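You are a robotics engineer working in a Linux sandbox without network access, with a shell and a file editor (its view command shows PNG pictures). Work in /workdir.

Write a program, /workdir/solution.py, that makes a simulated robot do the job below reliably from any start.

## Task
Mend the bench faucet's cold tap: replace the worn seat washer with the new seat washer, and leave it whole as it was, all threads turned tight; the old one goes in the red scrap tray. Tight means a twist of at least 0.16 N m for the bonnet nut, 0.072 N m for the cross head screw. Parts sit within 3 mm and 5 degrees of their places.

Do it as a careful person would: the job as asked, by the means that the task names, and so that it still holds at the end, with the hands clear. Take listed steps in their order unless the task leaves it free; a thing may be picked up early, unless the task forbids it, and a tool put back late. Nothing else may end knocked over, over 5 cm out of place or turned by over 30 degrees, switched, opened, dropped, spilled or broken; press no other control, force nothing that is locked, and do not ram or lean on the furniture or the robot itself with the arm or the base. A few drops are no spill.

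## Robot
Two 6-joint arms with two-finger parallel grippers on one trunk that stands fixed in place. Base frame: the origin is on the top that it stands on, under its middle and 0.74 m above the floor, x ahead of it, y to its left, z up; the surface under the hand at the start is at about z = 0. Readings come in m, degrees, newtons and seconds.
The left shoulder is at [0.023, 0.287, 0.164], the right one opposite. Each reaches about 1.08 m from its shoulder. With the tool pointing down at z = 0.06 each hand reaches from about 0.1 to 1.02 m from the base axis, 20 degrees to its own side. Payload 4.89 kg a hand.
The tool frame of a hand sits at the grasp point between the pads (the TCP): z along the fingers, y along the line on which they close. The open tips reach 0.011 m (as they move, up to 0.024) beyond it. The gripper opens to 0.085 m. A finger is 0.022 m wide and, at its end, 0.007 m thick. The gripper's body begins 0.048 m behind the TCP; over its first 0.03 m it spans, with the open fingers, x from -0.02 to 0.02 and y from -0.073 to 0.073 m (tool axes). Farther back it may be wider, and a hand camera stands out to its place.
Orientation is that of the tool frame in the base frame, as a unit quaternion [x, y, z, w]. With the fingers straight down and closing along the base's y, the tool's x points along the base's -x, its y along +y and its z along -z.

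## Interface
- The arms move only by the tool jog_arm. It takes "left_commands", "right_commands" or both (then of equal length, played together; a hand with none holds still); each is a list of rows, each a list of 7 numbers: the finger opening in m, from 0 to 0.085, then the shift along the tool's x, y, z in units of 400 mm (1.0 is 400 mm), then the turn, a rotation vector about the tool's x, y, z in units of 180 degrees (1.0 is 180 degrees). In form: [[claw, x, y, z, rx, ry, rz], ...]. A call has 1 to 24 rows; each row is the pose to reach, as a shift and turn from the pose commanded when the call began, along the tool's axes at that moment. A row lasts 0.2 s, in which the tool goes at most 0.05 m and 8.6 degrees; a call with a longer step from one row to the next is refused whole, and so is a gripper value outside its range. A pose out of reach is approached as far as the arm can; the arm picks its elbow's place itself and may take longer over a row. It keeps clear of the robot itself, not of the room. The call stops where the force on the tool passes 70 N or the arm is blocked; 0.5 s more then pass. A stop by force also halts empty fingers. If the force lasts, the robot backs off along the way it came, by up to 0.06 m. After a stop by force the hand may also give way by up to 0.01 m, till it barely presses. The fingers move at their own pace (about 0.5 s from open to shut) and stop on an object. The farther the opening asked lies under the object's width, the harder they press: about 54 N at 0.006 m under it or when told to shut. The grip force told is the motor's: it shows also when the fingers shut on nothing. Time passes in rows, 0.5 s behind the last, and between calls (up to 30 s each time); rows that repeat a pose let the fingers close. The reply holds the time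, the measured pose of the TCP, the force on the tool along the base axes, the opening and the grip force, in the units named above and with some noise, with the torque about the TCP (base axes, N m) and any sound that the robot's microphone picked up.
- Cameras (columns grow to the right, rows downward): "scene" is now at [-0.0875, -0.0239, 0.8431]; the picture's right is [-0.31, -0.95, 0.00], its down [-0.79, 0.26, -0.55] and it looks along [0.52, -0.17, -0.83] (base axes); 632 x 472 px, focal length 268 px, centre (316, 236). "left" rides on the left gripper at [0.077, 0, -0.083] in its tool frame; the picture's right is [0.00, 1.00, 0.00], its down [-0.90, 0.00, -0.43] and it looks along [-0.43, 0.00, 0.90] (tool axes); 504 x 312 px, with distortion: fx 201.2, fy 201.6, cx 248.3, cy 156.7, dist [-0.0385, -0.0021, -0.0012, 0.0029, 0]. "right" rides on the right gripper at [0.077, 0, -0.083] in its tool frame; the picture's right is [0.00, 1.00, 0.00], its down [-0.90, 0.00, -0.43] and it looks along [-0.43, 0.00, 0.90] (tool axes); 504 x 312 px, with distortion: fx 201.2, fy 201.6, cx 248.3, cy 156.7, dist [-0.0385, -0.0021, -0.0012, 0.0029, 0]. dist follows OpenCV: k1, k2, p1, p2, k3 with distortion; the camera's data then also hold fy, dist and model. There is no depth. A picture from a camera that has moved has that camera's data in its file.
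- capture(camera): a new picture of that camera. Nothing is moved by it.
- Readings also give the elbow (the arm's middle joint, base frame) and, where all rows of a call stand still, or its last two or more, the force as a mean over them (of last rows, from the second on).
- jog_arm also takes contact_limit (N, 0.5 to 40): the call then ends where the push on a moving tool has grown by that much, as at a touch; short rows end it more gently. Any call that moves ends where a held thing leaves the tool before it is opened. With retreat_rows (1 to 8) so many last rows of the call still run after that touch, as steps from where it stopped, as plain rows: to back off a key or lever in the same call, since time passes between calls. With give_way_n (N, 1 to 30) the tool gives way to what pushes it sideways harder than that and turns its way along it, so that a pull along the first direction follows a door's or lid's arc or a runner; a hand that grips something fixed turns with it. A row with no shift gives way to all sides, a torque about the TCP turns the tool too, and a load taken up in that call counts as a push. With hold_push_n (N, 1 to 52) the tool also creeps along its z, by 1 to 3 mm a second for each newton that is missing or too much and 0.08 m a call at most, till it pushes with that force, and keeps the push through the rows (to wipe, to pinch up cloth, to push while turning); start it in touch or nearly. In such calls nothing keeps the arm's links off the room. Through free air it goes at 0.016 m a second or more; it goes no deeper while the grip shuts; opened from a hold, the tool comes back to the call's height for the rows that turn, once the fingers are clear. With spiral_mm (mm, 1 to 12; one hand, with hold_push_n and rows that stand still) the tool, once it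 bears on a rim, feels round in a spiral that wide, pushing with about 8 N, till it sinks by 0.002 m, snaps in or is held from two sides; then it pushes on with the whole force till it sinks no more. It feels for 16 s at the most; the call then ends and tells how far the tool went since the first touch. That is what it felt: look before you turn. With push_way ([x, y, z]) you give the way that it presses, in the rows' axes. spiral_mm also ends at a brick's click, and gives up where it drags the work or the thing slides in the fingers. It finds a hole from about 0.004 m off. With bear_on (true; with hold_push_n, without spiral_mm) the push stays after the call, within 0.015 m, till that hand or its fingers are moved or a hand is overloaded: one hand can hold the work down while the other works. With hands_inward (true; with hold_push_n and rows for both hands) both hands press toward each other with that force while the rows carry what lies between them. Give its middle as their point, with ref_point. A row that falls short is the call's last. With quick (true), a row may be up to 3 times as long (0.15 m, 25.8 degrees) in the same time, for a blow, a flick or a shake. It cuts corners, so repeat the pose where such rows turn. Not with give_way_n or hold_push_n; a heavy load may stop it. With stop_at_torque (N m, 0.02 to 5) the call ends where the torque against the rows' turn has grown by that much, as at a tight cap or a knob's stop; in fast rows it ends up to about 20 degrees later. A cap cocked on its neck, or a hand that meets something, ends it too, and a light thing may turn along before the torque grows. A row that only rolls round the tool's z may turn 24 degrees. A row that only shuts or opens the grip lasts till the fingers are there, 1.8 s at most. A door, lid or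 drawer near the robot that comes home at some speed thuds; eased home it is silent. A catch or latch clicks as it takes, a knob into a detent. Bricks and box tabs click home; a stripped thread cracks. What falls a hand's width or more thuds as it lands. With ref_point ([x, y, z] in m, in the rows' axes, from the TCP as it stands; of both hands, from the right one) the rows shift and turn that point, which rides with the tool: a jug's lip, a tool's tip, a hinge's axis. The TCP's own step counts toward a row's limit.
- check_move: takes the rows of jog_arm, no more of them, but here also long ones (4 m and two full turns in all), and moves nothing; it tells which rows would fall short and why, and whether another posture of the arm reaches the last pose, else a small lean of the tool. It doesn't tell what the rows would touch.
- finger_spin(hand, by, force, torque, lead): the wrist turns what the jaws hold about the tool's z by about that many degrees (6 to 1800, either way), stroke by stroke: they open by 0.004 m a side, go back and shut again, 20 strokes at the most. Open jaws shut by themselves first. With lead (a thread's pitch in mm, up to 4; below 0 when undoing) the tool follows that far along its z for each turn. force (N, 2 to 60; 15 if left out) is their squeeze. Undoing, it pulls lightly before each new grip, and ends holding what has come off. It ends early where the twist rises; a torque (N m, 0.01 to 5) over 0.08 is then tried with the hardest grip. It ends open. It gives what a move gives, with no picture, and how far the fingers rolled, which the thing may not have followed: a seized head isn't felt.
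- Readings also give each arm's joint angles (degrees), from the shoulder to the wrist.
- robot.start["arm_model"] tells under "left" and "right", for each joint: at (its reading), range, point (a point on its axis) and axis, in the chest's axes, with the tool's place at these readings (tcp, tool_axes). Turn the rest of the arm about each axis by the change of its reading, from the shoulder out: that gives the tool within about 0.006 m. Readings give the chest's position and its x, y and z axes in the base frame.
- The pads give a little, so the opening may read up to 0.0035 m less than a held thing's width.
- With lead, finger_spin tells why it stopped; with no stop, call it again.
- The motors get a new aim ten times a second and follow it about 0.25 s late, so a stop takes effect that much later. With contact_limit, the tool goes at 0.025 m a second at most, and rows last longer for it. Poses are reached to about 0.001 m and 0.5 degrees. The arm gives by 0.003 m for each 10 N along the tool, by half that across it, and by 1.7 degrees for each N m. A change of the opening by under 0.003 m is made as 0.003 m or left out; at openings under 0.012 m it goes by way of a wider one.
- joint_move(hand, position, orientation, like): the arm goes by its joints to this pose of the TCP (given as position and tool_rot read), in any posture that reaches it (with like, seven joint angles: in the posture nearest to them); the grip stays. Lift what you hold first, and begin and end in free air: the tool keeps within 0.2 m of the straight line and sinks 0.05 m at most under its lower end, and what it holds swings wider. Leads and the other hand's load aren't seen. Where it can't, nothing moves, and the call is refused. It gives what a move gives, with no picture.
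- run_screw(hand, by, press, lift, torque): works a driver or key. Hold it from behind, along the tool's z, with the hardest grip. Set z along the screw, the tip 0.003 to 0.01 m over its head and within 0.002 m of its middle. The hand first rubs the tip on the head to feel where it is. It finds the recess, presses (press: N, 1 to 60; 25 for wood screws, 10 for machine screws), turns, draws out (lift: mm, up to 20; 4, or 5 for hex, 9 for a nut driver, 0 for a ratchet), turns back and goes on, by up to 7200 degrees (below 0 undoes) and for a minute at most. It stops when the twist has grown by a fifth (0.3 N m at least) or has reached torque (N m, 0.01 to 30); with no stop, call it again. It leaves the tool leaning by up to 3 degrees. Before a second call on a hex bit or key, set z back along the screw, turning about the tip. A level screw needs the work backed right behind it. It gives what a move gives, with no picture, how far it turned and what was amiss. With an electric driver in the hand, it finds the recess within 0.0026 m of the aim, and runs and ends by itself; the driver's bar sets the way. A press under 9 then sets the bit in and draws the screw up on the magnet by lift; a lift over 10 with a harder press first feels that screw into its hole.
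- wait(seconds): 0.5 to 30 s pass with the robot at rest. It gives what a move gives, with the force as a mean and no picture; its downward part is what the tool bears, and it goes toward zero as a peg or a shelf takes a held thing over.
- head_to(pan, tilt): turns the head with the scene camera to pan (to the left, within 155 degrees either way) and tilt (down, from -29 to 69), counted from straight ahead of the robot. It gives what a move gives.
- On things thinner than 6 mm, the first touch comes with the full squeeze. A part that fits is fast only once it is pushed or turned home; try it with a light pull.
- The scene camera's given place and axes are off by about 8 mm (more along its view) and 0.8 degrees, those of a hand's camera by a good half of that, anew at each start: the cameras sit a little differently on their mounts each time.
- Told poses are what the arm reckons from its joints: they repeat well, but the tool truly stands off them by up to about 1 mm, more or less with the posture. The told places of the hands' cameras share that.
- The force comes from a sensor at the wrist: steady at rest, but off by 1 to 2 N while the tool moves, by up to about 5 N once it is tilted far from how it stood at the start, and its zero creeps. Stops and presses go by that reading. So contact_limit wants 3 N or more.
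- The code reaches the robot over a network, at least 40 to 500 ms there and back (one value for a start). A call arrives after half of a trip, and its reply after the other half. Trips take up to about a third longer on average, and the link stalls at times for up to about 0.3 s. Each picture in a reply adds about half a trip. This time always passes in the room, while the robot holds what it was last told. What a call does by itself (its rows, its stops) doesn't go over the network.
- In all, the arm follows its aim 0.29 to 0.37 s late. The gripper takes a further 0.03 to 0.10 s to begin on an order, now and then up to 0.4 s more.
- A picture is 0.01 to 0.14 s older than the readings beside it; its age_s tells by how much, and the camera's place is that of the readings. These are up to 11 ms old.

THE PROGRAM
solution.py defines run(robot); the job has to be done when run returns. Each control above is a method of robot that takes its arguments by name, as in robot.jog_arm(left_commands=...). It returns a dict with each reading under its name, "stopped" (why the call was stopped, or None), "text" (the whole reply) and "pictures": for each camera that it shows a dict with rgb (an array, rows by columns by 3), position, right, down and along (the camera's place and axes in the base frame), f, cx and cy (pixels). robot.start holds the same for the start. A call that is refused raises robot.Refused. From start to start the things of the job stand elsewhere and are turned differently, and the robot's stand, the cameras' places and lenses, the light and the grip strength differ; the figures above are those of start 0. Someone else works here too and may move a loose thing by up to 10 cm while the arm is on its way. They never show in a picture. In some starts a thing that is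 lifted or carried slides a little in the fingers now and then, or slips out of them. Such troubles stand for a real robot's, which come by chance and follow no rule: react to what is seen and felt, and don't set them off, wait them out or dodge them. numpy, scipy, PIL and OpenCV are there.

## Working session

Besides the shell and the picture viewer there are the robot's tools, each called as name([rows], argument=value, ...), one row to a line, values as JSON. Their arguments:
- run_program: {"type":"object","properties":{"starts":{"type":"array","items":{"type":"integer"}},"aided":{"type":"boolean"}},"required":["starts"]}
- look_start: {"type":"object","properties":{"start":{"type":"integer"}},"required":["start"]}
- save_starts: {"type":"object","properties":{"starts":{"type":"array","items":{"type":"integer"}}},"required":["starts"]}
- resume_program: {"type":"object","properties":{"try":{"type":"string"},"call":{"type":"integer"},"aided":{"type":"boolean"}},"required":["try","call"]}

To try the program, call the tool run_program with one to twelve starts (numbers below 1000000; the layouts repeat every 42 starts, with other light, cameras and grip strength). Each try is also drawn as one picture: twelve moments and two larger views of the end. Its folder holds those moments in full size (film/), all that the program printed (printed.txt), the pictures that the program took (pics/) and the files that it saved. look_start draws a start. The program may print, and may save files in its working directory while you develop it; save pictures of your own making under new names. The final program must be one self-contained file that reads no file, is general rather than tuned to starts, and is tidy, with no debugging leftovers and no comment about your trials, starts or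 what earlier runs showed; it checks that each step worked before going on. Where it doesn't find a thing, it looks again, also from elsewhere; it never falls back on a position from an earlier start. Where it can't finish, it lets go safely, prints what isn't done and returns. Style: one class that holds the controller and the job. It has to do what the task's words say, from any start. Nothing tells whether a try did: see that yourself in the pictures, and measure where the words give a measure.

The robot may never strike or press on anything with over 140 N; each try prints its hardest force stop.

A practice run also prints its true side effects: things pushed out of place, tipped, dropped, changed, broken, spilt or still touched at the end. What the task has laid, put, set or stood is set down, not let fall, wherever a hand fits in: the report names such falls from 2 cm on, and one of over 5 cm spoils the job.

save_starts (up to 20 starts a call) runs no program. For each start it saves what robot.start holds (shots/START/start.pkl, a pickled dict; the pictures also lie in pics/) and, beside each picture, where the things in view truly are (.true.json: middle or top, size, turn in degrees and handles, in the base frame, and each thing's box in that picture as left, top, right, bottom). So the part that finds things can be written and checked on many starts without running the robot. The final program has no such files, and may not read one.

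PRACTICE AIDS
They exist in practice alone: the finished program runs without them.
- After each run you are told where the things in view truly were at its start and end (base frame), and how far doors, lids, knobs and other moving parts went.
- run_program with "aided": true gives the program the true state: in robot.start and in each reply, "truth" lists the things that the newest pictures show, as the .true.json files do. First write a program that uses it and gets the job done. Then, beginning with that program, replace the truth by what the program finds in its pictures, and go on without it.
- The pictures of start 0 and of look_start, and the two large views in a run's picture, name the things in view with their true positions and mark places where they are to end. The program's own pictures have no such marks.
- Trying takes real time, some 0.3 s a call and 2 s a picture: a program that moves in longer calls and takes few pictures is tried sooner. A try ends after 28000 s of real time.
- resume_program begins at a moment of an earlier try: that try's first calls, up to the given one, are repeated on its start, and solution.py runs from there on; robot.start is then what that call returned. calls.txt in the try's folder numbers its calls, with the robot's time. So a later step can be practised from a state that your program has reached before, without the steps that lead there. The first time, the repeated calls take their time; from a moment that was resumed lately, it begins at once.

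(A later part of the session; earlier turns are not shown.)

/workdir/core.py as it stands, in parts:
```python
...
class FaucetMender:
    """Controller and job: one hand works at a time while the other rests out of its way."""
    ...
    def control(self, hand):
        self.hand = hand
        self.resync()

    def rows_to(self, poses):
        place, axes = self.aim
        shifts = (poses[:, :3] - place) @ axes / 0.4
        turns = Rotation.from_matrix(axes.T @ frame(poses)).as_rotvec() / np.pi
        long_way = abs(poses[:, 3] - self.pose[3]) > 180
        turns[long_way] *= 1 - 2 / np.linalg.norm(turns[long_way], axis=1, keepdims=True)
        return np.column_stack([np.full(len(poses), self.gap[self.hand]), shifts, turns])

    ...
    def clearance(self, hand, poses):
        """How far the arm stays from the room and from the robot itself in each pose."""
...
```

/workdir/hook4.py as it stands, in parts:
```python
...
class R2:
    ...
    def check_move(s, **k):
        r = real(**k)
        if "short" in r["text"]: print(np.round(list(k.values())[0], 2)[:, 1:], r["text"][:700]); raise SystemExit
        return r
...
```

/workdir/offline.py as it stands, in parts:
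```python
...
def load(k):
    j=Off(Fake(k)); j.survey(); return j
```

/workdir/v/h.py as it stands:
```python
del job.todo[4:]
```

```bash
cd /workdir && sed -n 1330,1730p core.py; cat dev.py; cat build.py
```

```text
        for _ in range(4):
            yaw = self.yaws_at(self.driver, self.driver_yaw, 60)[0]
            self.locate_driver(yaw)
            self.open_for(DRIVER)
            self.settle(pose_at(self.driver, 0.19, yaw))
            if self.feel(pose_at(self.driver, DRIVER.foot + DRIVER.hang, yaw), force=5) and self.find_flats(DRIVER):
                break
            self.open_for(DRIVER)
            self.rise(0.08)
        else:
            raise RuntimeError("the screwdriver can't be gripped")
        gripped = self.measured_pose()
        self.driver_yaw, self.grip_ends = gripped[3], self.find_grip_ends()
        self.feel(shifted(gripped, up=0.05), force=10)
        self.move(shifted(gripped, up=0.11))
        hole = self.find_stand_hole(gripped)
        if hole is not None:
            self.driver = hole
        self.tip = np.array([(self.driver - gripped[:3]) @ frame(gripped)[:, 0], 0, DRIVER.hang])
        self.watch_driver()

    def watch_driver(self):
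        """Follows the tip as the driver slides or tilts in the fingers. True if it has."""
        ends = self.find_grip_ends()
        if abs(ends - self.grip_ends).max() < 0.0006:
            return False
        self.tip += (ends - self.grip_ends) @ TIP_BY_ENDS
        self.grip_ends = ends
        return True

    def tip_over(self, place, height, yaw, lean=0.0):
        """The pose that has the driver's tip at this place and height."""
        return np.r_[np.r_[place[:2], height] - frame((0, 0, 0, yaw, lean)) @ self.tip, yaw, lean]

    def return_driver(self):
        """Slides the driver back into its stand, upright and turned as it was."""
        for radius in (0.0025, 0.005):
            self.travel(self.tip_over(self.driver, STAND_TOP + 0.07, self.driver_yaw))
            hole = self.find_stand_hole(self.driver)
            if hole is not None:
                self.driver = hole
            for shift in [np.zeros(3), *(radius * unit(self.driver_yaw + np.array([0, 180, 60, 240, 120, 300])))]:
                self.watch_driver()
                lean = -np.degrees(self.tip[0] / self.tip[2]) * (abs(self.tip[0]) > 0.004)
                pose = self.tip_over(self.driver + shift, DRIVER.foot, self.driver_yaw, lean)
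                if self.touch_down(pose, STAND_TOP + 0.014 - DRIVER.foot) < 0.02:
                    self.open_for(DRIVER)
                    self.rise(0.07)
                    return
                self.rise(0.008)
        raise RuntimeError("the screwdriver doesn't go into its stand")

    def gauge_tip(self, yaw):
        """Touches the handle's rim to learn how far the tip stands out; a touch beside the rim doesn't count."""
        for _ in range(4):
            longer = self.touch_down(self.tip_over(self.tap + 0.013 * unit(yaw + 90), HANDLE_TOP, yaw), 0.016, 0.003)
            self.rise(0.018)
            if not self.watch_driver():
                self.tip[2] += longer * (longer > -0.0025)
                return

    def screw_stroke(self, start, turn, twist):
        """Sets the tip on the screw at a yaw and turns it, up to this twist. True if it ends in the recess."""
        self.settle(self.tip_over(self.tap, self.screw_level + 0.012, start))
        self.follow(shifted(self.pose, up=-0.0145), step=0.004)
        if self.height() - self.tip[2] > self.screw_level + 0.004:
            return False
        rise = SCREW_PITCH * turn / 360
        whole = self.roll(turn, up=rise, pivot=self.tip, stop_at_torque=twist)
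        tip = self.reading("position") + self.measured_axes() @ self.tip
        if not -0.002 < tip[2] - self.screw_level - rise < 0.0015 or (turn > 0 and not whole):
            return False
        self.tip[:2] += 0.7 * ((self.tap - tip) * [1, 1, 0] @ self.measured_axes())[:2]
        self.screw_level = min(tip[2], self.screw_level + max(0, rise) + 0.0004, SCREW_LOOSE)
        return True

    def lift_tip(self):
        self.follow(shifted(self.pose, up=self.height() + 0.012 - self.pose[2]), step=0.005)

    def screw_strokes(self, sense, twist):
        """Turns the screw stroke after stroke, feeling round for the recess. Tells of each whether it was in."""
        start = self.heading(self.hand, self.tap) - sense * (WRIST_RANGE - 10)
        self.travel(self.tip_over(self.tap, FAUCET_TOP + 0.03, start))
        hits = misses = 0
        for stroke in range(40):
            if self.watch_driver() or stroke == 0:
                self.gauge_tip(start)
                misses = 0
            if hits == 16 or misses == len(TIP_TRIALS) or abs(self.tip[0]) > 0.01:
                return
            trial = 0.0015 * np.array(TIP_TRIALS[misses])
            self.tip[:2] += trial
            engaged = self.screw_stroke(start, 270 * sense, twist)
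            yield engaged
            self.lift_tip()
            self.roll(start - self.pose[3], pivot=self.tip)
            self.tip[:2] -= trial * (not engaged)
            hits, misses = hits + engaged, 0 if engaged else misses + 1

    def twist(self):
        """Torque about the vertical; positive where the hand turns clockwise against something."""
        return self.reading("torque")[2]

    def wring(self, target, zero, step, pivot=(0, 0, 0)):
        """Turns on clockwise in small steps. True once the twist is reached, False at the wrist's end."""
        while self.twist() - zero < target:
            if self.pose[3] - step < self.heading(self.hand, self.tap) - WRIST_RANGE:
                return False
            self.roll(-step, pivot=pivot)
        return True

    # ----------------------------------------------------------------- the job

    def survey(self):
        """Looks the bench over with both hands and chooses the arm that has most room for the work."""
        for hand in sorted(SIDE, key=lambda hand: SIDE[hand] * self.reading("position", hand)[1]):
            self.control(hand)
            self.move(np.array(LOOKOUT[hand], float))
        self.control("right")
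        pictures = [self.snap()]
        self.hand_over()
        pictures.append(self.snap())
        self.note_taps(*self.search(self.find_caps, "faucet", pictures))
        self.tray = self.search(self.find_tray, "scrap tray", pictures)
        self.driver = self.search(self.find_driver, "screwdriver", pictures)
        self.map_room(pictures)
        self.search_part(NEW_WASHER, pictures[::-1])
        view = self.plan_view(pictures[1], self.driver, BOARD_TOP, 0.3, 0.003)
        boards = [blob for blob in self.blobs(view, view["wood"], 0.15) if distance(blob.centre, self.driver) < 0.12]
        self.driver_yaw = boards[0].angle + 90 if boards else 0.0
        self.worker = max(SIDE, key=self.merit)
        self.free = [spot for spot in self.mat if distance(spot, self.tap) < 0.55 and self.room_at(spot).min() > MARGIN]

    def merit(self, hand):
        """How much room this arm has between the tap and the driver, and at the tray."""
        places = np.linspace(self.tap[:2], self.driver[:2], 6)
        poses = [pose_at(place, z, self.heading(hand, place)) for place in places for z in (0.2, 0.29)]
        at_tray = self.tray_pose(hand)
        return min(0.07, self.clearance(hand, poses).min()) - (0.035 if at_tray is None else at_tray[4] / 1500)

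    def lay_ready(self, part):
        self.take_loose(part)
        self.note_parked(part, self.measured_pose())
        self.open_for(part)
        self.rise(0.05)

    def find_axis(self):
        """Grips the handle from two sides, which centres the hand on it."""
        self.use(self.worker)
        square = self.yaws_at(self.tap, self.tap_yaw, 180)[0]
        for turn in (30, -30):
            self.grip_at_tap(HANDLE, square + turn)
            self.note_axis()
            self.open_for(HANDLE)
            self.rise(0.06)

    def take_off(self, part):
        self.grip_at_tap(part, self.yaws_at(self.tap, self.tap_yaw, 180)[0])
        if not self.pull_free():
            raise RuntimeError(f"the {part.name} doesn't come off")
        self.park()

    def undo_screw(self):
        """Turns the screw out until it is off its thread."""
        self.take_driver()
        levels, hits = [], 0
        for engaged in self.screw_strokes(1, 0.35):
            levels, hits = levels + [self.screw_level], hits + engaged
            steady = len(levels) > 2 and levels[-1] < levels[-3] + 0.0006
            if levels[-1] > SCREW_LOOSE - 0.0017 and (steady or hits >= SCREW_STROKES):
                break
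        self.lift_tip()
        self.return_driver()

    def take_off_handle(self):
        """Undoes the screw, which stays in the handle, and lifts both off."""
        for _ in range(4):
            self.undo_screw()
            self.grip_at_tap(HANDLE, self.yaws_at(self.tap, self.tap_yaw, 180)[0])
            if self.pull_free():
                self.screw_level = SCREW_LOOSE
                return self.park()
            self.open_for(HANDLE)
        raise RuntimeError("the handle doesn't come off")

    def regrip_nut(self, yaw):
        height = self.height()
        self.open_for(NUT)
        self.turn_to(yaw)
        self.settle(pose_at(self.tap, height, yaw))
        if not self.close_on(NUT):
            raise RuntimeError("the bonnet nut is not on the tap")
        self.note_axis()

    def take_off_nut(self):
        start = min(self.yaws_at(self.tap, self.tap_yaw + 90, 60))
        self.grip_at_tap(NUT, start)
        for _ in range(10):
            self.roll(240, up=NUT_PITCH * 240 / 360 + 0.0005)
            self.note_axis()
            if self.height() > NUT.foot + NUT.hang + 0.003 and self.pull_free():
                return self.park()
            self.regrip_nut(start)
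        raise RuntimeError("the bonnet nut doesn't come off")

    def take_off_worn_washer(self):
        if self.tray_pose(self.worker) is None:
            self.use(OTHER[self.worker])
        self.grip_at_tap(WORN_WASHER, self.yaws_at(self.tap, self.tap_yaw, 180)[0])
        if not self.pull_free():
            raise RuntimeError("the worn washer doesn't come out")

    def scrap_worn_washer(self):
        """Sets the worn washer down in the tray, once a close look has shown that this still stands there."""
        if not self.held:
            self.pick_up(WORN_WASHER)
        steady = False
        for _ in range(5):
            pose = self.tray_pose(self.hand)
            if pose is None:
                break
            if steady:
                self.loose[WORN_WASHER] = Place(self.set_down(pose)[:3] * [1, 1, 0])
                return
            self.travel(shifted(pose, up=0.18))
            before = self.tray.centre
            self.tray = self.find_tray(self.snap()) or self.search(self.find_tray, "scrap tray")
            steady = distance(before, self.tray.centre) < 0.02
        raise RuntimeError("the scrap tray is out of reach")

    def tray_pose(self, hand):
        """The most upright pose that has a held washer on the tray's floor, well inside its rim."""
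        inside = [self.tray.centre + along * unit(self.tray.angle) + across * unit(self.tray.angle + 90)
                  for along in (0, 0.02, -0.02, 0.035, -0.035) for across in (0, 0.018, -0.018)]
        for lean in (0, 12, 24):
            for place in inside:
                height = 0.008 + FINGER_HALF_WIDTH * np.sin(np.radians(lean))
                poses = np.array([shifted(pose_at(place, height, yaw, lean), back=FINGER_REACH)
                                  for yaw in self.heading(hand, place) + np.arange(-140, 141, 20)])
                clearance = self.clearance_above(hand, poses)
                if clearance.max() > MARGIN:
                    return poses[np.argmax(np.minimum(clearance, 0.05) - abs(np.arange(15) - 7) * 1e-4)]
        return None

    def refit(self, part):
        self.use(self.worker)
        self.pick_up(part)
        yaw = self.fitted_yaw.get(part, self.yaws_at(self.tap, self.tap_yaw, 180)[0])
        for _ in range(3):
            self.put_on_tap(part, yaw)
            if self.press_home(part):
                return
            self.grip_at_tap(part, yaw)
            if not self.pull_free():
                break
            self.take_afresh(part)
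        raise RuntimeError(f"the {part.name} doesn't go home")

    def refit_nut(self):
        self.pick_up(NUT)
        start = self.heading(self.hand, self.tap) + WRIST_RANGE - 10
        self.put_on_tap(NUT, start)
        for _ in range(12):
            zero = self.twist()
            self.follow(shifted(self.pose, up=-0.0012), step=0.002)
            if not self.roll(-240, up=-NUT_PITCH * 240 / 360, stop_at_torque=0.2) or self.twist() - zero > 0.12:
                if self.wring(NUT_TWIST, zero, 1):
                    break
            self.note_axis()
            self.relax()
            self.regrip_nut(self.yaws_at(self.tap, self.pose[3], 60, near=start)[0])
        else:
            raise RuntimeError("the bonnet nut doesn't get tight")
        self.relax()
        if not self.press_home(NUT):
            raise RuntimeError("the bonnet nut has jammed before it was down")

    def replace_screw(self):
        """Finds the screw that has fallen out of the handle and sets it back in."""
        self.search_fallen(SCREW)
        self.take_screw()
        if self.lower_onto_tap(SCREW, self.screw_seat()):
            self.open_for(SCREW)
            self.rise(0.03)
        else:
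            self.park()

    def right_screw(self):
        """Stands the handle on the mat, where the fingertips can nudge the leaning screw back into its hole."""
        self.take_off(HANDLE)
        place = self.parked[HANDLE]
        for turn in (0, 90, 0):
            yaw = self.yaws_at(place, place[3] + turn, 180, near=self.pose[3])[0]
            self.turn_to(yaw)
            self.settle(pose_at(place, HANDLE.length + 0.002 + FINGER_REACH, yaw))
            self.set_fingers(SCREW.width + 0.003)
            self.open_for(SCREW, 0.025)

    def refit_handle(self):
        """Fits the handle and feels whether the screw stands upright in it."""
        for _ in range(7):
            if HANDLE in self.loose:
                self.refit(HANDLE)
            self.hover_over_tap(self.yaws_at(self.tap, self.tap_yaw, 180)[0])
            standing = self.press_on(SCREW)
            if standing > 0.0008:
                self.right_screw()
            elif standing < -0.0028:
                self.replace_screw()
            else:
                return
        raise RuntimeError("the screw doesn't go into the handle")

    def drive_screw(self):
        """Turns the screw in. True once it is down and tight."""
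        zero = self.twist()
        for engaged in self.screw_strokes(-1, 0.1):
            stiff = self.readings["stopped"] or self.twist() - zero > 0.06
            if engaged and stiff and self.screw_level < SCREW_TIGHT + 0.0015:
                self.bear(9)
                if self.wring(SCREW_TWIST, zero, 12, pivot=self.tip):
                    self.relax()
                    return True
        return False

    def tighten_screw(self):
        for _ in range(3):
            self.take_driver()
            tight = self.drive_screw()
            self.lift_tip()
            self.return_driver()
            if tight:
                return
        raise RuntimeError("the screw doesn't get tight")

    def clear_hand(self):
        self.open_wide()
        self.travel(np.array(LOOKOUT[self.hand], float))

    def let_go_safely(self):
        """Puts whatever is still held away, or else straight down, and lifts the hand clear."""
        with suppress(RuntimeError, self.robot.Refused):
            if self.held is DRIVER:
                self.return_driver()
            elif self.held and self.pull_free():
                self.park()
        with suppress(RuntimeError, self.robot.Refused):
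            if self.held:
                self.feel(shifted(self.pose, up=-self.pose[2]))
        with suppress(RuntimeError, self.robot.Refused):
            self.held = None
            self.set_fingers(min(OPEN, self.reading("finger_gap") + 0.012))
            self.feel(shifted(self.pose, back=max(0.0, 0.21 - self.pose[2])), force=10)

    def do_step(self):
        """Does the next step. If a part slips out on the way, getting it back becomes the next one."""
        _, step, arguments = self.todo[0]
        try:
            getattr(self, step)(*arguments)
            self.todo.pop(0)
        except Dropped as drop:
            if drop.part is DRIVER or len(self.dropped) > 5:
                raise
            print(f"Looking for the {drop.part.name}, which has slipped out of the fingers.")
            self.dropped.append(drop.part)
            if step.startswith("take_off") or step in ("lay_ready", "retrieve") and drop.part in arguments:
                self.todo.pop(0)
            if drop.part is not SCREW:
                self.todo.insert(0, (f"pick up the {drop.part.name}, which has slipped out", "retrieve", (drop.part,)))

    def work(self):
        try:
            while self.todo:
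                self.do_step()
            print("The cold tap has its new washer and is whole again.")
        except (RuntimeError, self.robot.Refused) as trouble:
            print(f"Stopped: {trouble}. Not done: {'; '.join(step[0] for step in self.todo)}.")
            self.let_go_safely()


def run(robot):
    FaucetMender(robot).work()


# ======================================================================= dev harness
import pickle, os, traceback, time as _time
RESUME = @RESUME@


class Spy:
    """Logs every call and what the truth shows."""
    def __init__(s, robot):
        s.robot, s.start, s.Refused = robot, robot.start, robot.Refused
        s.n, s.job, s.true, s.inhand = 0, None, {}, None
        s.log = open("x_log.txt", "w")
        s.watch(robot.start)
    def say(s, *a):
        print(*a); print(*a, file=s.log, flush=True)
    def watch(s, reply):
        j = s.job
        for o in reply.get("truth") or []:
            if "centre" not in o: continue
            c = np.array(o["centre"]); old = s.true.get(o["name"]); s.true[o["name"]] = o
            if j is None or f"{j.hand}_position" not in reply and old is None: continue
            r = reply if f"{j.hand}_position" in reply else j.readings
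            R = Rotation.from_quat(r[f"{j.hand}_tool_rot"]).as_matrix()
            rel = R.T @ (c - r[f"{j.hand}_position"])
            near = np.hypot(*rel[:2]) < 0.016 and 0 < rel[2] < 0.115
            if old is not None and not near and (np.linalg.norm(c - old["centre"]) > (0.0015 if o["name"] == "bench faucet" else 0.0035) or abs(o.get("tilt", 0) - old.get("tilt", 0)) > 10):
                if o["name"] in ("bench faucet", "faucet parts board", "red scrap tray", "red shop towel", "faucet leaflet") or np.linalg.norm(c - old["centre"]) > 0.008:
                    print("   ~moved", s.n, o["name"], old["centre"], "->", o["centre"], "yaw", old.get("yaw"), o.get("yaw"), "tilt", o.get("tilt"), file=s.log, flush=True)
            if near and j.held and j.held.name.split()[-1] in o["name"].split() and (j.held.name[:3] in o["name"] or "washer" not in o["name"]):
                now = (o["name"], rel, o.get("tilt"))
                if s.inhand is None or s.inhand[0] != now[0] or np.linalg.norm(s.inhand[1] - rel) > 0.0019 or abs(s.inhand[2] - now[2]) > 2:
                    print("   ~held", s.n, o["name"], (rel * 1000).round(1), "tilt", o.get("tilt"), "(SLID)" if s.inhand and s.inhand[0] == now[0] else "", file=s.log, flush=True)
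                    s.inhand = now
        if j is not None and not j.held: s.inhand = None
    def __getattr__(s, name):
        f = getattr(s.robot, name)
        def call(**k):
            reply = f(**k); s.n += 1
            j = s.job; h = j.hand
            who = "<".join(x.name for x in traceback.extract_stack()[:-1][::-1] if x.name not in ("jog", "follow", "work", "do_step", "g", "pull", "slip_jog", "run", "<module>") and not x.name.startswith(("_run", "run_", "<")))
            if name == "check_move":
                if "short" in reply["text"]: print("%3d check: short %s | %s" % (s.n, who[:60], " ".join(l for l in reply["text"].split("\n") if "short" in l)[:260]), file=s.log, flush=True)
                return reply
            if f"{h}_position" in reply:
                old = j.readings; j.readings = reply; p = j.measured_pose(); j.readings = old
                print("%3d %6.1f %s %7.1f %7.1f %6.1f %6.1f %5.1f F %5.1f %5.1f %5.1f Tz %5.2f g %4.1f %2.0fN %s %s %s" % (s.n, reply["time_s"], h[0], *(p[:3] * 1000), *p[3:], *reply[h + "_force"], reply[h + "_torque"][2], reply[h + "_finger_gap"] * 1000, reply[h + "_gripper_force"], who[:60], reply.get("heard") or "", "STOP" if reply["stopped"] else ""), file=s.log, flush=True)
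                st = reply["stopped"] or ""
                if st and "changed by as much" not in st and "torque" not in st: s.say("   !!", s.n, st[:200])
                if "out of reach" in reply["text"]: s.say("   !!", s.n, [l for l in reply["text"].split("\n") if "out of reach" in l][0][:200])
            else:
                print("%3d %s %s" % (s.n, name, who[:60]), file=s.log, flush=True)
            s.watch(reply)
            return reply
        return call


def run(robot):
    np.set_printoptions(suppress=True, precision=4, linewidth=150)
    spy = Spy(robot)
    job = FaucetMender(spy)
    if RESUME:
        saved = pickle.load(open(RESUME, "rb")); spy.n = saved.pop("n"); spy.true = saved.pop("true")
        parts = {p.name: p for p in globals().values() if isinstance(p, Part)}
        saved["loose"] = {n: Place(v[0]) for n, v in saved["loose"].items()}
        saved["dropped"] = [parts[n] for n in saved.get("dropped", [])]
        for k in ("parked", "fitted_yaw", "loose"): saved[k] = {parts[n]: v for n, v in saved[k].items()}
        for k in ("tray",): saved[k] = saved[k] and Blob(*saved[k])
        saved["held"] = parts.get(saved["held"]); saved["todo"] = job.todo[-saved["todo"]:]
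        for ps in saved.get("first_pictures", {}).values():
            for p in ps: p["layers"] = p["layers"].astype(np.float32); p["loose"] = {parts[n]: Place(v) for n, v in p["loose"].items()}
        job.__dict__.update(saved); job.resync()
        if job.mat is None:
            grid = plane((0.42, 0.05), 0, (0.35, 0.9), 0.01).reshape(-1, 3); job.mat = grid[cKDTree(job.off_mat).query(grid)[0] > 0.035][::2]
    spy.job = job

    class Todo(list):
        def pop(t, i):
            done = list.pop(t, i)
            T = lambda n: np.array(spy.true[n]["centre"]) if n in spy.true else np.full(3, np.nan)
            note = ""
            if done[1] in ("survey", "find_axis", "take_off_nut", "refit_nut"):
                note = "worker %s tap-true %s" % (job.worker, ((job.tap - T("fluted cold handle" if done[1] in ("survey", "find_axis") else "cold stem cartridge"))[:2] * 1000).round(1))
            if done[1] in ("take_off_handle", "tighten_screw"): note = "tip %s" % (job.tip * 1000).round(1)
            print("== call %d t %.0f done: %s %s" % (spy.n, job.readings["time_s"], done[0], note), file=spy.log, flush=True)
            d = {k: v for k, v in job.__dict__.items() if k not in ("robot", "readings", "lookout_shifts") and not callable(v)}
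            for k in ("parked", "fitted_yaw"): d[k] = {p.name: v for p, v in d[k].items()}
            d["tray"] = tuple(d["tray"]); d["loose"] = {p.name: tuple(v) for p, v in d["loose"].items()}
            d["dropped"] = [p.name for p in d["dropped"]]
            d["first_pictures"] = d["first_pictures"] and {h: [{k: v.astype(np.float16) if k == "layers" else {a.name: b.foot for a, b in v.items()} if k == "loose" else v for k, v in p.items() if k != "rgb"} for p in ps] for h, ps in d["first_pictures"].items()}
            d.update(held=job.held and job.held.name, todo=len(t), n=spy.n, true=spy.true)
            pickle.dump(d, open("x_ck%d.pkl" % spy.n, "wb"))
    job.todo = Todo(job.todo)
    def note(name, show):
        f = getattr(job, name)
        def g(*a, **k):
            r = f(*a, **k); print("   ~" + name, show(r, *a), file=spy.log, flush=True); return r
        setattr(job, name, g)
    def seen(r, part, *a):
        t = [o for n, o in spy.true.items() if part.name.split()[-1] in n.split() and (part.name[:3] in n or "washer" not in n)]
        return "%s %s true %s tilt %s yaw %s" % (part.name, r and "%s angle %.0f n=%d err %.1f" % (r.foot, r.angle or 0, len(r.edge), 1000 * distance(r.foot, t[0]["centre"]) if t else -1), t and t[0]["centre"], t and t[0].get("tilt"), t and t[0].get("yaw"))
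    note("find_part", seen); note("find_change", seen); note("find_screw", lambda r, near: seen(r, SCREW))
    note("watch_driver", lambda r: "%s tip %s" % (r, (job.tip * 1000).round(1))); note("screw_stroke", lambda r, *a: "%s tip %s level %.1f" % (r, (job.tip * 1000).round(1), 1000 * job.screw_level))
    note("press_on", lambda r, part: "%s %.1f" % (part.name, 1000 * r))
    plain_pull = job.pull_free
    def pull():
        if job.held in (CAP, CARTRIDGE, WORN_WASHER):
            z0, pose, last = job.height(), job.pose.copy(), 0
            for f in range(6, 28, 3):
                job.follow(np.r_[pose[:2], z0 + f * GIVE, pose[3:]], step=0.001)
                now = -job.reading("force")[2]
                if now < 0.4 * f: break
                last = now
            print("   ~pull", job.held.name, "held at %.0f" % last, file=spy.log, flush=True)
        return plain_pull()
    job.pull_free = pull
    @HOOK@
    job.work()
import sys
core=open('core.py').read()
if len(sys.argv)>1 and sys.argv[1]=='final': open('solution.py','w').write(core)
else:
    res=repr('/workdir/'+sys.argv[1]) if len(sys.argv)>1 and sys.argv[1]!='-' else 'None'
    hook=open(sys.argv[2]).read().strip().replace('\n','\n    ') if len(sys.argv)>2 else 'pass'
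    open('solution.py','w').write(core+open('dev.py').read().replace('@RESUME@',res).replace('@HOOK@',hook))
```

```bash
cd /workdir && echo 'del job.todo[2:]' > v/h.py && python build.py - v/h.py && python -c "import ast;ast.parse(open('solution.py').read())"
```

```text
(no output)
```

run_program(starts=[137], aided=true)

```text
start 137: the program ran to its end; ended at 122 s after 83 calls; force stops 0; side effects: none; picture: runs/082_start137/film.png
truly, at the start (base frame, m): bench faucet middle [0.205, -0.166, 0.077], turned -78.0 degrees; fluted cold handle middle [0.244, -0.21, 0.116], turned -78.0 degrees; blue button cap middle [0.244, -0.21, 0.144], turned -78.0 degrees; scrap top [0.244, -0.456, 0.004], turned -108.0 degrees; short cross screwdriver middle [0.324, 0.135, 0.086], turned -90.0 degrees; faucet leaflet middle [0.515, -0.215, 0.133], turned -90.0 degrees; faucet parts board middle [0.263, 0.154, 0.03], turned -90.0 degrees
truly, at the end (base frame, m): bench faucet middle [0.205, -0.166, 0.077], turned -78.0 degrees; new seat washer middle [0.339, -0.341, 0.006], turned 157.0 degrees; fluted cold handle middle [0.244, -0.21, 0.116], turned -78.0 degrees; blue button cap middle [0.244, -0.21, 0.144], turned -78.0 degrees; scrap top [0.244, -0.456, 0.004], turned -108.0 degrees; red scrap tray middle [0.244, -0.456, 0.011], turned -108.0 degrees; faucet leaflet middle [0.515, -0.215, 0.133], turned -90.0 degrees; red shop towel middle [0.223, -0.724, 0.018], its own corners [[0.179, -0.715, 0.001], [0.144, -0.782, 0.015], [0.262, -0.872, 0.003], [0.241, -0.597, 0.001]], 33% lying open
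The cold tap has its new washer and is whole again.
```

View /workdir/runs/081_start137/film.png

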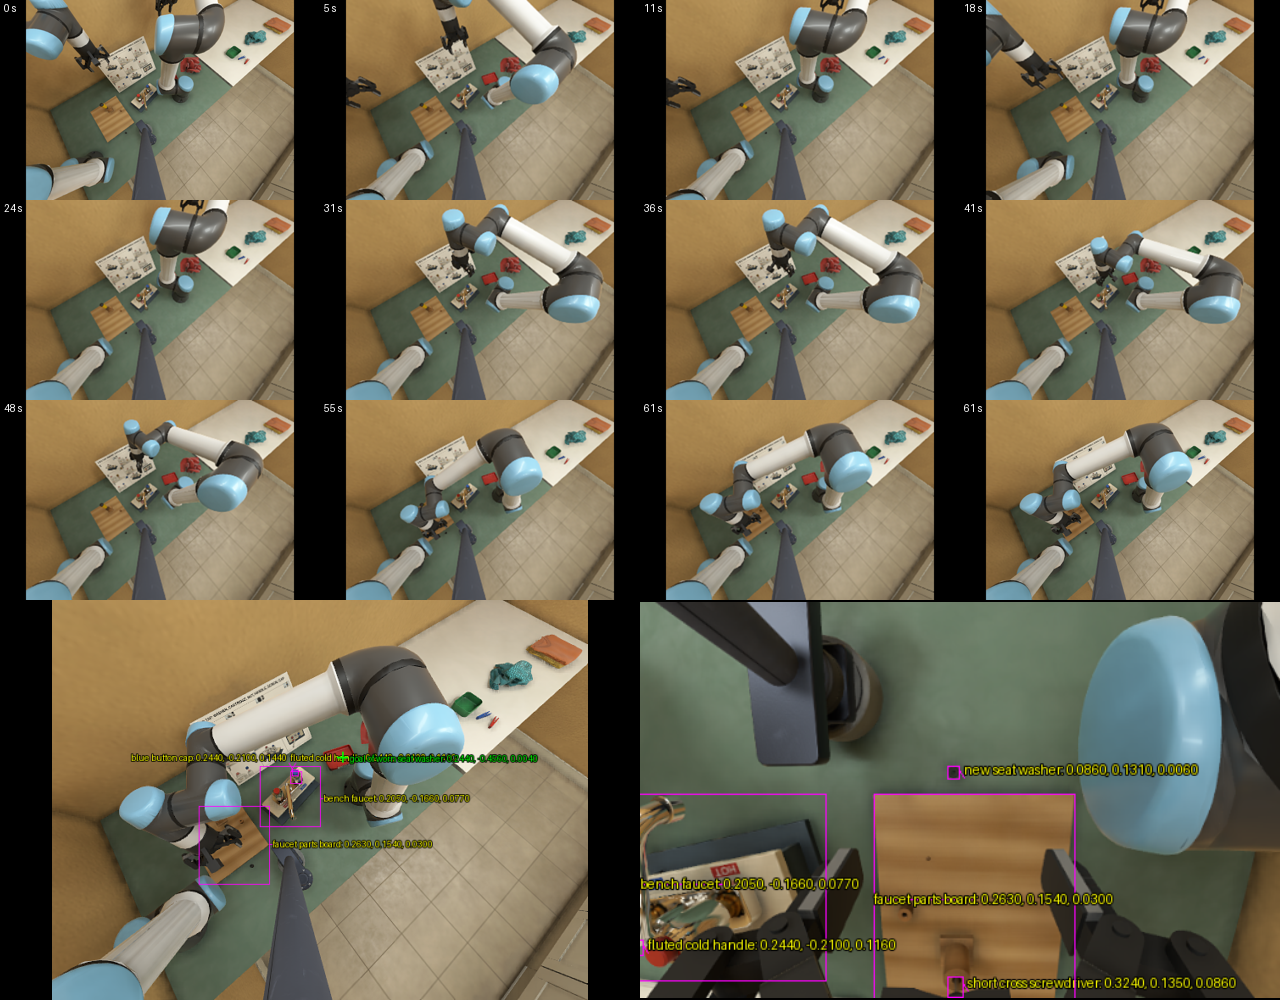

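```bash
cd /workdir && cut -c1-330 runs/082_start137/x_log.txt; ls runs/082_start137
```

```text
  1    2.3 l   339.5   249.7  400.0    0.1  12.2 F  -0.4   0.3   0.4 Tz  0.03 g 85.1  0N move<survey  
  2    5.2 r   339.2  -250.6  400.2    0.0  11.9 F   0.4  -0.2  -0.2 Tz -0.02 g 85.1  0N move<survey  
  3 capture snap<survey
  4    6.6 r   340.8  -249.6  400.0    0.1  12.1 F   0.1   0.4   0.0 Tz  0.00 g 85.1  0N move<travel<hand_over<survey  
  5    9.9 r   399.5  -720.1  397.6  -44.9   0.1 F   0.4   0.0   0.3 Tz  0.00 g 85.1  0N move<hand_over<survey  
  6   11.1 l   340.1   250.2  400.1   -0.4  11.8 F  -0.7  -0.1   0.3 Tz  0.02 g 85.1  0N move<hand_over<survey  
  7 capture snap<survey
 10   13.8 l   300.2    50.3  399.7    0.0  11.9 F  -1.5   0.9  -0.7 Tz  0.05 g 85.1  0N move<travel<look_out<search<survey  
 11 capture snap<look_out<search<survey
   ~find_part new washer [0.0805 0.1327 0.    ] angle 0 n=884 err 5.8 true [0.086, 0.131, 0.006] tilt 0 yaw 158.0
== call 11 t 14 done: survey the bench worker right tap-true [-3.6  0.6]
 13   19.7 l   340.2   250.6  399.8    0.0  11.9 F  -0.7  -0.4  -0.2 Tz  0.01 g 85.1  0N move<travel<hand_over<use<plan_grip<grip_loose<take_loose<la  
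 14   22.8 l   489.3   286.6  780.5    0.0 -60.1 F   5.2  -0.9   0.8 Tz  0.07 g 85.1  0N move<hand_over<use<plan_grip<grip_loose<take_loose<lay_ready  
 15   26.1 r   341.0  -249.8  399.3   -0.3  12.2 F  -0.3   0.2  -0.2 Tz  0.00 g 85.1  0N move<hand_over<use<plan_grip<grip_loose<take_loose<lay_ready  
 17   29.9 r   241.4  -208.9  330.2  101.8   0.0 F   0.9  -0.4   0.3 Tz  0.01 g 85.1  0N move<travel<look_round<sight_caps<calibrate_camera<use<plan_  
 18 capture snap<look_round<sight_caps<calibrate_camera<use<plan_grip<gr
 19   32.0 r   241.2  -208.9  330.1   11.9   0.4 F   0.6  -0.6   0.6 Tz  0.01 g 85.1  0N roll<turn_to<travel<look_round<sight_caps<calibrate_camera<u  
 20   33.1 r   241.2  -208.9  330.1   11.9   0.4 F   0.3  -0.7   0.6 Tz  0.01 g 85.1  0N move<travel<look_round<sight_caps<calibrate_camera<use<plan_  
 21 capture snap<look_round<sight_caps<calibrate_camera<use<plan_grip<gr
 22   35.3 r   241.2  -209.0  329.9  -77.9   0.1 F   0.6  -0.8   0.4 Tz  0.00 g 85.1  0N roll<turn_to<travel<look_round<sight_caps<calibrate_camera<u  
 23   36.4 r   241.2  -209.0  329.9  -77.8   0.1 F   0.4  -0.5   0.5 Tz  0.00 g 85.1  0N move<travel<look_round<sight_caps<calibrate_camera<use<plan_  
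 24 capture snap<look_round<sight_caps<calibrate_camera<use<plan_grip<gr
 25   38.1 r   240.1  -209.8  230.4  -77.8   0.1 F  -0.1  -0.4   0.8 Tz  0.03 g 85.1  0N move<travel<look_round<sight_caps<calibrate_camera<use<plan_  
 26 capture snap<look_round<sight_caps<calibrate_camera<use<plan_grip<gr
 27   40.2 r   240.1  -209.8  230.4   12.1   0.0 F   0.2  -0.2   0.3 Tz  0.00 g 85.1  0N roll<turn_to<travel<look_round<sight_caps<calibrate_camera<u  
 28   41.4 r   240.1  -209.8  230.4   12.0   0.1 F   0.3  -0.3   0.3 Tz  0.00 g 85.1  0N move<travel<look_round<sight_caps<calibrate_camera<use<plan_  
 29 capture snap<look_round<sight_caps<calibrate_camera<use<plan_grip<gr
 30   43.5 r   240.0  -209.7  230.2  102.0   0.2 F   0.4  -0.2   1.0 Tz  0.01 g 85.1  0N roll<turn_to<travel<look_round<sight_caps<calibrate_camera<u  
 31   44.6 r   240.0  -209.7  230.1  101.9   0.2 F   0.6  -0.1   1.1 Tz  0.01 g 85.1  0N move<travel<look_round<sight_caps<calibrate_camera<use<plan_  
 32 capture snap<look_round<sight_caps<calibrate_camera<use<plan_grip<gr
 35   47.4 r   359.9  -250.2  229.8   50.9   0.2 F  -0.1   0.1   0.0 Tz  0.00 g 85.1  0N move<travel<look_from<grip_loose<take_loose<lay_ready  
 36   50.8 r    96.1   132.7  208.6    0.1  14.7 F  -0.2  -0.1  -0.3 Tz -0.01 g 85.1  0N move<travel<look_from<grip_loose<take_loose<lay_ready  
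 37   52.5 r    96.2   132.8   85.7    0.1  14.8 F  -0.4   0.5   0.4 Tz  0.01 g 85.1  0N move<travel<look_from<grip_loose<take_loose<lay_ready  
 38 capture snap<look_closely<grip_loose<take_loose<lay_ready
   ~find_part new washer [0.0875 0.1306 0.    ] angle 0 n=1735 err 1.5 true [0.086, 0.131, 0.006] tilt 0 yaw 158.0
 40   55.0 r    96.2   132.8   85.6    0.1  14.8 F  -0.4   0.6   0.6 Tz  0.01 g 29.7  0N set_fingers<open_for<shut_at<grip_loose<take_loose<lay_ready  
 41   56.3 r   101.6   130.9   80.5    0.1  14.8 F  -0.6   0.5   0.3 Tz  0.01 g 29.7  0N feel<shut_at<grip_loose<take_loose<lay_ready  
 42   57.5 r   101.6   130.9   80.5    0.1  14.8 F  -0.6   0.0   0.0 Tz -0.01 g 29.7  0N move<settle<shut_at<grip_loose<take_loose<lay_ready  
 43   58.6 r   102.3   130.4   80.7    0.0  15.1 F  -0.6   0.8   0.0 Tz  0.02 g 29.7  0N move<settle<shut_at<grip_loose<take_loose<lay_ready  
 44   59.7 r   101.5   131.0   81.4    0.0  15.1 F  -0.3   0.0  -0.4 Tz  0.00 g 29.7  0N move<settle<shut_at<grip_loose<take_loose<lay_ready  
 45   63.5 r    87.4   130.4   28.3    0.0  15.1 F  -0.3   0.4   0.3 Tz  0.00 g 29.7  0N feel<shut_at<grip_loose<take_loose<lay_ready  
 46   65.3 r    87.4   130.3   28.3    0.1  14.8 F  -0.6   0.5   0.9 Tz  0.02 g 11.9 31N set_fingers<close_on<shut_at<grip_loose<take_loose<lay_ready  
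 47   67.0 r    89.7   129.8   45.7    0.1  14.8 F  -0.3   0.7  -0.6 Tz  0.00 g 11.9 31N move<shift_loose<take_loose<lay_ready  
   ~held 47 new seat washer [-4.2  0.2 22.4] tilt 1 
 50   68.6 r   102.4   130.1   94.2    0.1  14.8 F  -0.5   0.4  -0.9 Tz -0.01 g 11.9 32N move<travel<set_down<shift_loose<take_loose<lay_ready  
 51   70.2 r   102.7   130.3  212.7    0.1  14.8 F  -0.3   0.4  -0.3 Tz -0.01 g 11.9 32N move<travel<set_down<shift_loose<take_loose<lay_ready  
 52   73.9 r   338.6  -340.8  213.4   -0.1  14.9 F  -0.4   1.2   0.0 Tz  0.04 g 11.9 31N move<travel<set_down<shift_loose<take_loose<lay_ready  
 53   75.6 r   338.8  -340.3   54.4   -0.1  14.9 F  -0.3   0.4  -0.1 Tz  0.00 g 11.9 31N move<travel<set_down<shift_loose<take_loose<lay_ready  
 54   79.4 r   339.3  -340.6   28.1   -0.1  14.9 F   0.0   0.1   0.6 Tz  0.00 g 11.9 31N feel<set_down<shift_loose<take_loose<lay_ready  STOP
 55   81.1 r   339.3  -340.6   28.0   -0.1  14.9 F  -0.5   0.2   0.5 Tz  0.00 g 28.7  0N set_fingers<open_for<set_down<shift_loose<take_loose<lay_rea  
 56   82.9 r   339.3  -340.9   78.2   -0.0  14.6 F  -0.1   0.3  -0.8 Tz  0.00 g 28.7  0N move<set_down<shift_loose<take_loose<lay_ready  
 57   84.0 r   339.3  -340.9   78.1   -0.0  14.6 F  -0.4   0.4  -0.9 Tz  0.00 g 28.7  0N move<rise<shift_loose<take_loose<lay_ready  
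 60   85.8 r   352.2  -340.4  126.7   -0.1  15.1 F  -0.1   0.5  -0.6 Tz  0.00 g 85.1  0N move<travel<look_from<grip_loose<take_loose<lay_ready  
 61   87.4 r   351.7  -341.0  209.6   -0.1  14.9 F   0.1   0.4  -0.6 Tz  0.00 g 85.1  0N move<travel<look_from<grip_loose<take_loose<lay_ready  
 62   89.1 r   340.3  -340.2  209.2  -20.0  -0.1 F   0.7  -0.3   0.3 Tz  0.01 g 85.1  0N move<travel<look_from<grip_loose<take_loose<lay_ready  
 63   90.8 r   339.9  -340.1   85.6  -20.0  -0.0 F   0.0   0.0   0.3 Tz  0.02 g 85.1  0N move<travel<look_from<grip_loose<take_loose<lay_ready  
 64 capture snap<look_closely<grip_loose<take_loose<lay_ready
   ~find_part new washer [ 0.3386 -0.3415  0.    ] angle 0 n=0 err 1.6 true [0.338, -0.34, 0.006] tilt 0 yaw 158.0
 66   93.4 r   339.9  -340.1   85.7  -20.0  -0.0 F   0.3  -0.1   0.5 Tz  0.01 g 29.0  0N set_fingers<open_for<shut_at<grip_loose<take_loose<lay_ready  
 67   94.8 r   339.1  -341.2   81.5  -20.0  -0.0 F   0.4  -0.5   0.7 Tz  0.01 g 29.0  0N feel<shut_at<grip_loose<take_loose<lay_ready  
 68   95.9 r   339.1  -341.2   81.6  -20.0  -0.0 F   0.4  -0.6   0.7 Tz  0.01 g 29.0  0N move<settle<shut_at<grip_loose<take_loose<lay_ready  
 69   97.0 r   339.1  -341.2   81.6  -20.0  -0.0 F   0.4  -0.4   0.7 Tz  0.01 g 29.0  0N move<settle<shut_at<grip_loose<take_loose<lay_ready  
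 70   98.2 r   339.1  -340.9   80.3  -20.0  -0.0 F   0.3  -0.3   0.3 Tz  0.01 g 29.0  0N move<settle<shut_at<grip_loose<take_loose<lay_ready  
 71   99.3 r   338.2  -341.9   80.3  -20.0  -0.0 F   0.2  -0.6   0.2 Tz  0.01 g 29.0  0N move<settle<shut_at<grip_loose<take_loose<lay_ready  
 72  103.1 r   339.2  -341.6   26.3  -20.0  -0.2 F   0.7  -0.5   0.5 Tz  0.02 g 29.0  0N feel<shut_at<grip_loose<take_loose<lay_ready  
 73  104.8 r   339.2  -341.6   26.2  -20.0  -0.2 F   0.5  -0.3   0.4 Tz  0.01 g 11.9 32N set_fingers<close_on<shut_at<grip_loose<take_loose<lay_ready  
 74  106.5 r   339.2  -341.5   26.2  -20.0  -0.2 F   0.6  -0.4   0.6 Tz  0.02 g 39.5  0N set_fingers<open_for<round_at<take_loose<lay_ready  
 75  108.5 r   339.2  -341.4   26.1 -110.0   0.2 F   0.2  -0.8   0.5 Tz  0.01 g 39.5  0N roll<turn_to<round_at<take_loose<lay_ready  
 76  109.6 r   338.9  -341.3   28.0 -110.0   0.2 F   0.3  -0.5   0.1 Tz  0.01 g 39.5  0N move<settle<round_at<take_loose<lay_ready  
 77  111.5 r   338.9  -341.3   27.9 -110.0   0.2 F   0.2  -0.6   0.2 Tz  0.01 g 11.9 32N set_fingers<close_on<round_at<take_loose<lay_ready  
 78  113.3 r   338.9  -341.3   27.8 -109.8   0.2 F   0.2  -0.5   0.2 Tz  0.01 g 39.5  0N set_fingers<open_for<round_at<take_loose<lay_ready  
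 79  115.2 r   338.9  -341.2   27.8  -19.7   0.2 F   0.1  -0.1  -0.3 Tz  0.00 g 39.5  0N roll<turn_to<round_at<take_loose<lay_ready  
 80  116.4 r   338.9  -341.2   27.8  -19.8   0.2 F   0.4  -0.3   0.2 Tz  0.00 g 39.5  0N move<settle<round_at<take_loose<lay_ready  
 81  118.2 r   338.9  -341.2   27.7  -19.8   0.2 F   0.3  -0.3   0.1 Tz  0.00 g 11.9 29N set_fingers<close_on<round_at<take_loose<lay_ready  
 82  119.9 r   338.9  -341.2   27.7  -19.8   0.2 F   0.0  -0.3  -0.2 Tz  0.00 g 28.7  0N set_fingers<open_for<lay_ready  
 83  121.8 r   339.1  -341.5   77.9  -19.8   0.2 F   0.5  -0.3  -0.5 Tz  0.00 g 28.7  0N move<rise<lay_ready  
== call 83 t 122 done: lay the new washer ready 
calls.txt
film
film.png
pics
printed.txt
solution.py
x_ck11.pkl
x_ck83.pkl
x_log.txt
```

```bash
cd /workdir && cat > solution.py <<'E'
def run(robot):
    print(robot.start["text"][:1500])
E
```

```text
(no output)
```

resume_program(try="081_start137", call=37)

```text
start 137: the program ran to its end; ended at 53 s after 0 calls; force stops 0; side effects: none; picture: runs/083_start137/film.png
truly, at the start (base frame, m): bench faucet middle [0.205, -0.166, 0.077], turned -78.0 degrees; fluted cold handle middle [0.244, -0.21, 0.116], turned -78.0 degrees; blue button cap middle [0.244, -0.21, 0.144], turned -78.0 degrees; scrap top [0.244, -0.456, 0.004], turned -108.0 degrees; short cross screwdriver middle [0.324, 0.135, 0.086], turned -90.0 degrees; faucet leaflet middle [0.515, -0.215, 0.133], turned -90.0 degrees; faucet parts board middle [0.263, 0.154, 0.03], turned -90.0 degrees
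truly, at the end (base frame, m): bench faucet middle [0.205, -0.166, 0.077], turned -78.0 degrees; new seat washer middle [0.086, 0.131, 0.006], turned 158.0 degrees; fluted cold handle middle [0.244, -0.21, 0.116], turned -78.0 degrees; blue button cap middle [0.244, -0.21, 0.144], turned -78.0 degrees; scrap top [0.244, -0.456, 0.004], turned -108.0 degrees; faucet parts board middle [0.263, 0.154, 0.03], turned -90.0 degrees; short cross screwdriver middle [0.324, 0.135, 0.086], turned -90.0 degrees
time_s: 53.1
left_position: [0.4894, 0.2866, 0.7801]
left_tool_rot: [0.0, 0.866, 0.002, 0.501]
left_force: [5.4, 0.1, 0.1]
left_torque: [0.07, 0.43, -0.04]
left_finger_gap: 0.0851
left_gripper_force: 0.1
left_joint angles: [0.0, -18.5, 0.0, 69.4, 111.0, 90.0, -0.2]
left_elbow: [-0.0749, 0.4127, 0.567]
right_position: [0.096, 0.1326, 0.1205]
right_tool_rot: [0.001, 0.991, 0.001, -0.13]
right_force: [-0.4, 0.6, 0.2]
right_torque: [-0.09, -0.04, 0.01]
right_finger_gap: 0.0851
right_gripper_force: 0.1
right_joint angles: [66.1, 15.5, 0.0, 106.6, 116.0, 76.3, 65.4]
right_elbow: [0.1, -0.3129, 0.5738]
right hand out of reach, approached as far as the arm can: row 3 (row 3: the arm would meet the other arm; short by 0.004 m and 0.0 degrees)
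right joints allow a turn about the tool's z of: [30.0, -240.0]
chest position: [0.0001, -0.0002, 0.1639]
chest axes: [[1.0, 0.0, 0.0], [0.0, 1.0, 0.0], [0.0, 0.0, 1.0]]
head pan, tilt: [-38.2, 68.8]
```

```bash
cd /workdir && python build.py final && cmp core.py solution.py
```

```text
(no output)
```

```bash
cd /workdir && cp core.py solution.py && cat >> solution.py <<'E'


def run(robot):
    np.set_printoptions(suppress=True, precision=3, linewidth=150)
    job = FaucetMender(robot)
    job.control("right")
    here = job.pose.copy()
    for gap in (0.085, 0.06, 0.045, 0.03):
        job.gap["right"] = gap
        for dy in (0.0, 0.01, 0.02, 0.03):
            out = ""
            for z in np.arange(0.03, 0.22, 0.015):
                p = here.copy(); p[1] += dy; p[2] = z
                t = robot.check_move(right_commands=job.rows_to(np.array([p])).tolist())["text"]
                out += "X" if "short" in t else "."
            print(gap, dy, out)
    for dy in (0.0, 0.01, 0.02, 0.03):
        ps = np.array([[here[0], here[1] + dy, z, *here[3:]] for z in np.arange(0.03, 0.22, 0.015)])
        print(dy, job.clearance("right", ps))
E
python - <<'E'
import re
s=open('/workdir/solution.py').read()
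s=s.replace('''    job = FaucetMender(robot)
    job.control("right")''','''    import pickle
    robot.start.setdefault("arm_model", pickle.load(open("/workdir/shots/0/start.pkl","rb"))["arm_model"])
    job = FaucetMender(robot)
    job.control("right")''')
open('/workdir/solution.py','w').write(s)
E
ls shots | head -3; ls shots/0
```

```text
0
1
10
pics
start.pkl
```

resume_program(try="081_start137", call=37)

```text
start 137: the program ran to its end; ended at 78 s after 208 calls; force stops 0; side effects: none; picture: runs/084_start137/film.png
truly, at the start (base frame, m): bench faucet middle [0.205, -0.166, 0.077], turned -78.0 degrees; fluted cold handle middle [0.244, -0.21, 0.116], turned -78.0 degrees; blue button cap middle [0.244, -0.21, 0.144], turned -78.0 degrees; scrap top [0.244, -0.456, 0.004], turned -108.0 degrees; short cross screwdriver middle [0.324, 0.135, 0.086], turned -90.0 degrees; faucet leaflet middle [0.515, -0.215, 0.133], turned -90.0 degrees; faucet parts board middle [0.263, 0.154, 0.03], turned -90.0 degrees
truly, at the end (base frame, m): bench faucet middle [0.205, -0.166, 0.077], turned -78.0 degrees; new seat washer middle [0.086, 0.131, 0.006], turned 158.0 degrees; fluted cold handle middle [0.244, -0.21, 0.116], turned -78.0 degrees; blue button cap middle [0.244, -0.21, 0.144], turned -78.0 degrees; scrap top [0.244, -0.456, 0.004], turned -108.0 degrees; faucet parts board middle [0.263, 0.154, 0.03], turned -90.0 degrees; short cross screwdriver middle [0.324, 0.135, 0.086], turned -90.0 degrees
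0.085 0.0 .............
0.085 0.01 XXXXXXXXXXXX.
0.085 0.02 XXXXXXXXXXXXX
0.085 0.03 XXXXXXXXXXXXX
0.06 0.0 .............
0.06 0.01 XXXXXXXXXXXX.
0.06 0.02 XXXXXXXXXXXXX
0.06 0.03 XXXXXXXXXXXXX
0.045 0.0 .............
0.045 0.01 XXXXXXXXXXXX.
0.045 0.02 XXXXXXXXXXXXX
0.045 0.03 XXXXXXXXXXXXX
0.03 0.0 .............
0.03 0.01 XXXXXXXXXXXX.
0.03 0.02 XXXXXXXXXXXXX
0.03 0.03 XXXXXXXXXXXXX
0.0 [0.043 0.043 0.038 0.034 0.031 0.031 0.032 0.029 0.027 0.027 0.027 0.03  0.034]
0.01 [0.044 0.036 0.03  0.025 0.022 0.022 0.024 0.02  0.018 0.017 0.018 0.02  0.024]
0.02 [0.037 0.029 0.022 0.017 0.014 0.013 0.015 0.011 0.008 0.007 0.008 0.011 0.015]
0.03 [ 0.031  0.022  0.015  0.009  0.006  0.005  0.006  0.001 -0.001 -0.002 -0.001  0.002  0.006]
```

```bash
cd /workdir && python build.py final && cmp core.py solution.py
```

```text
(no output)
```

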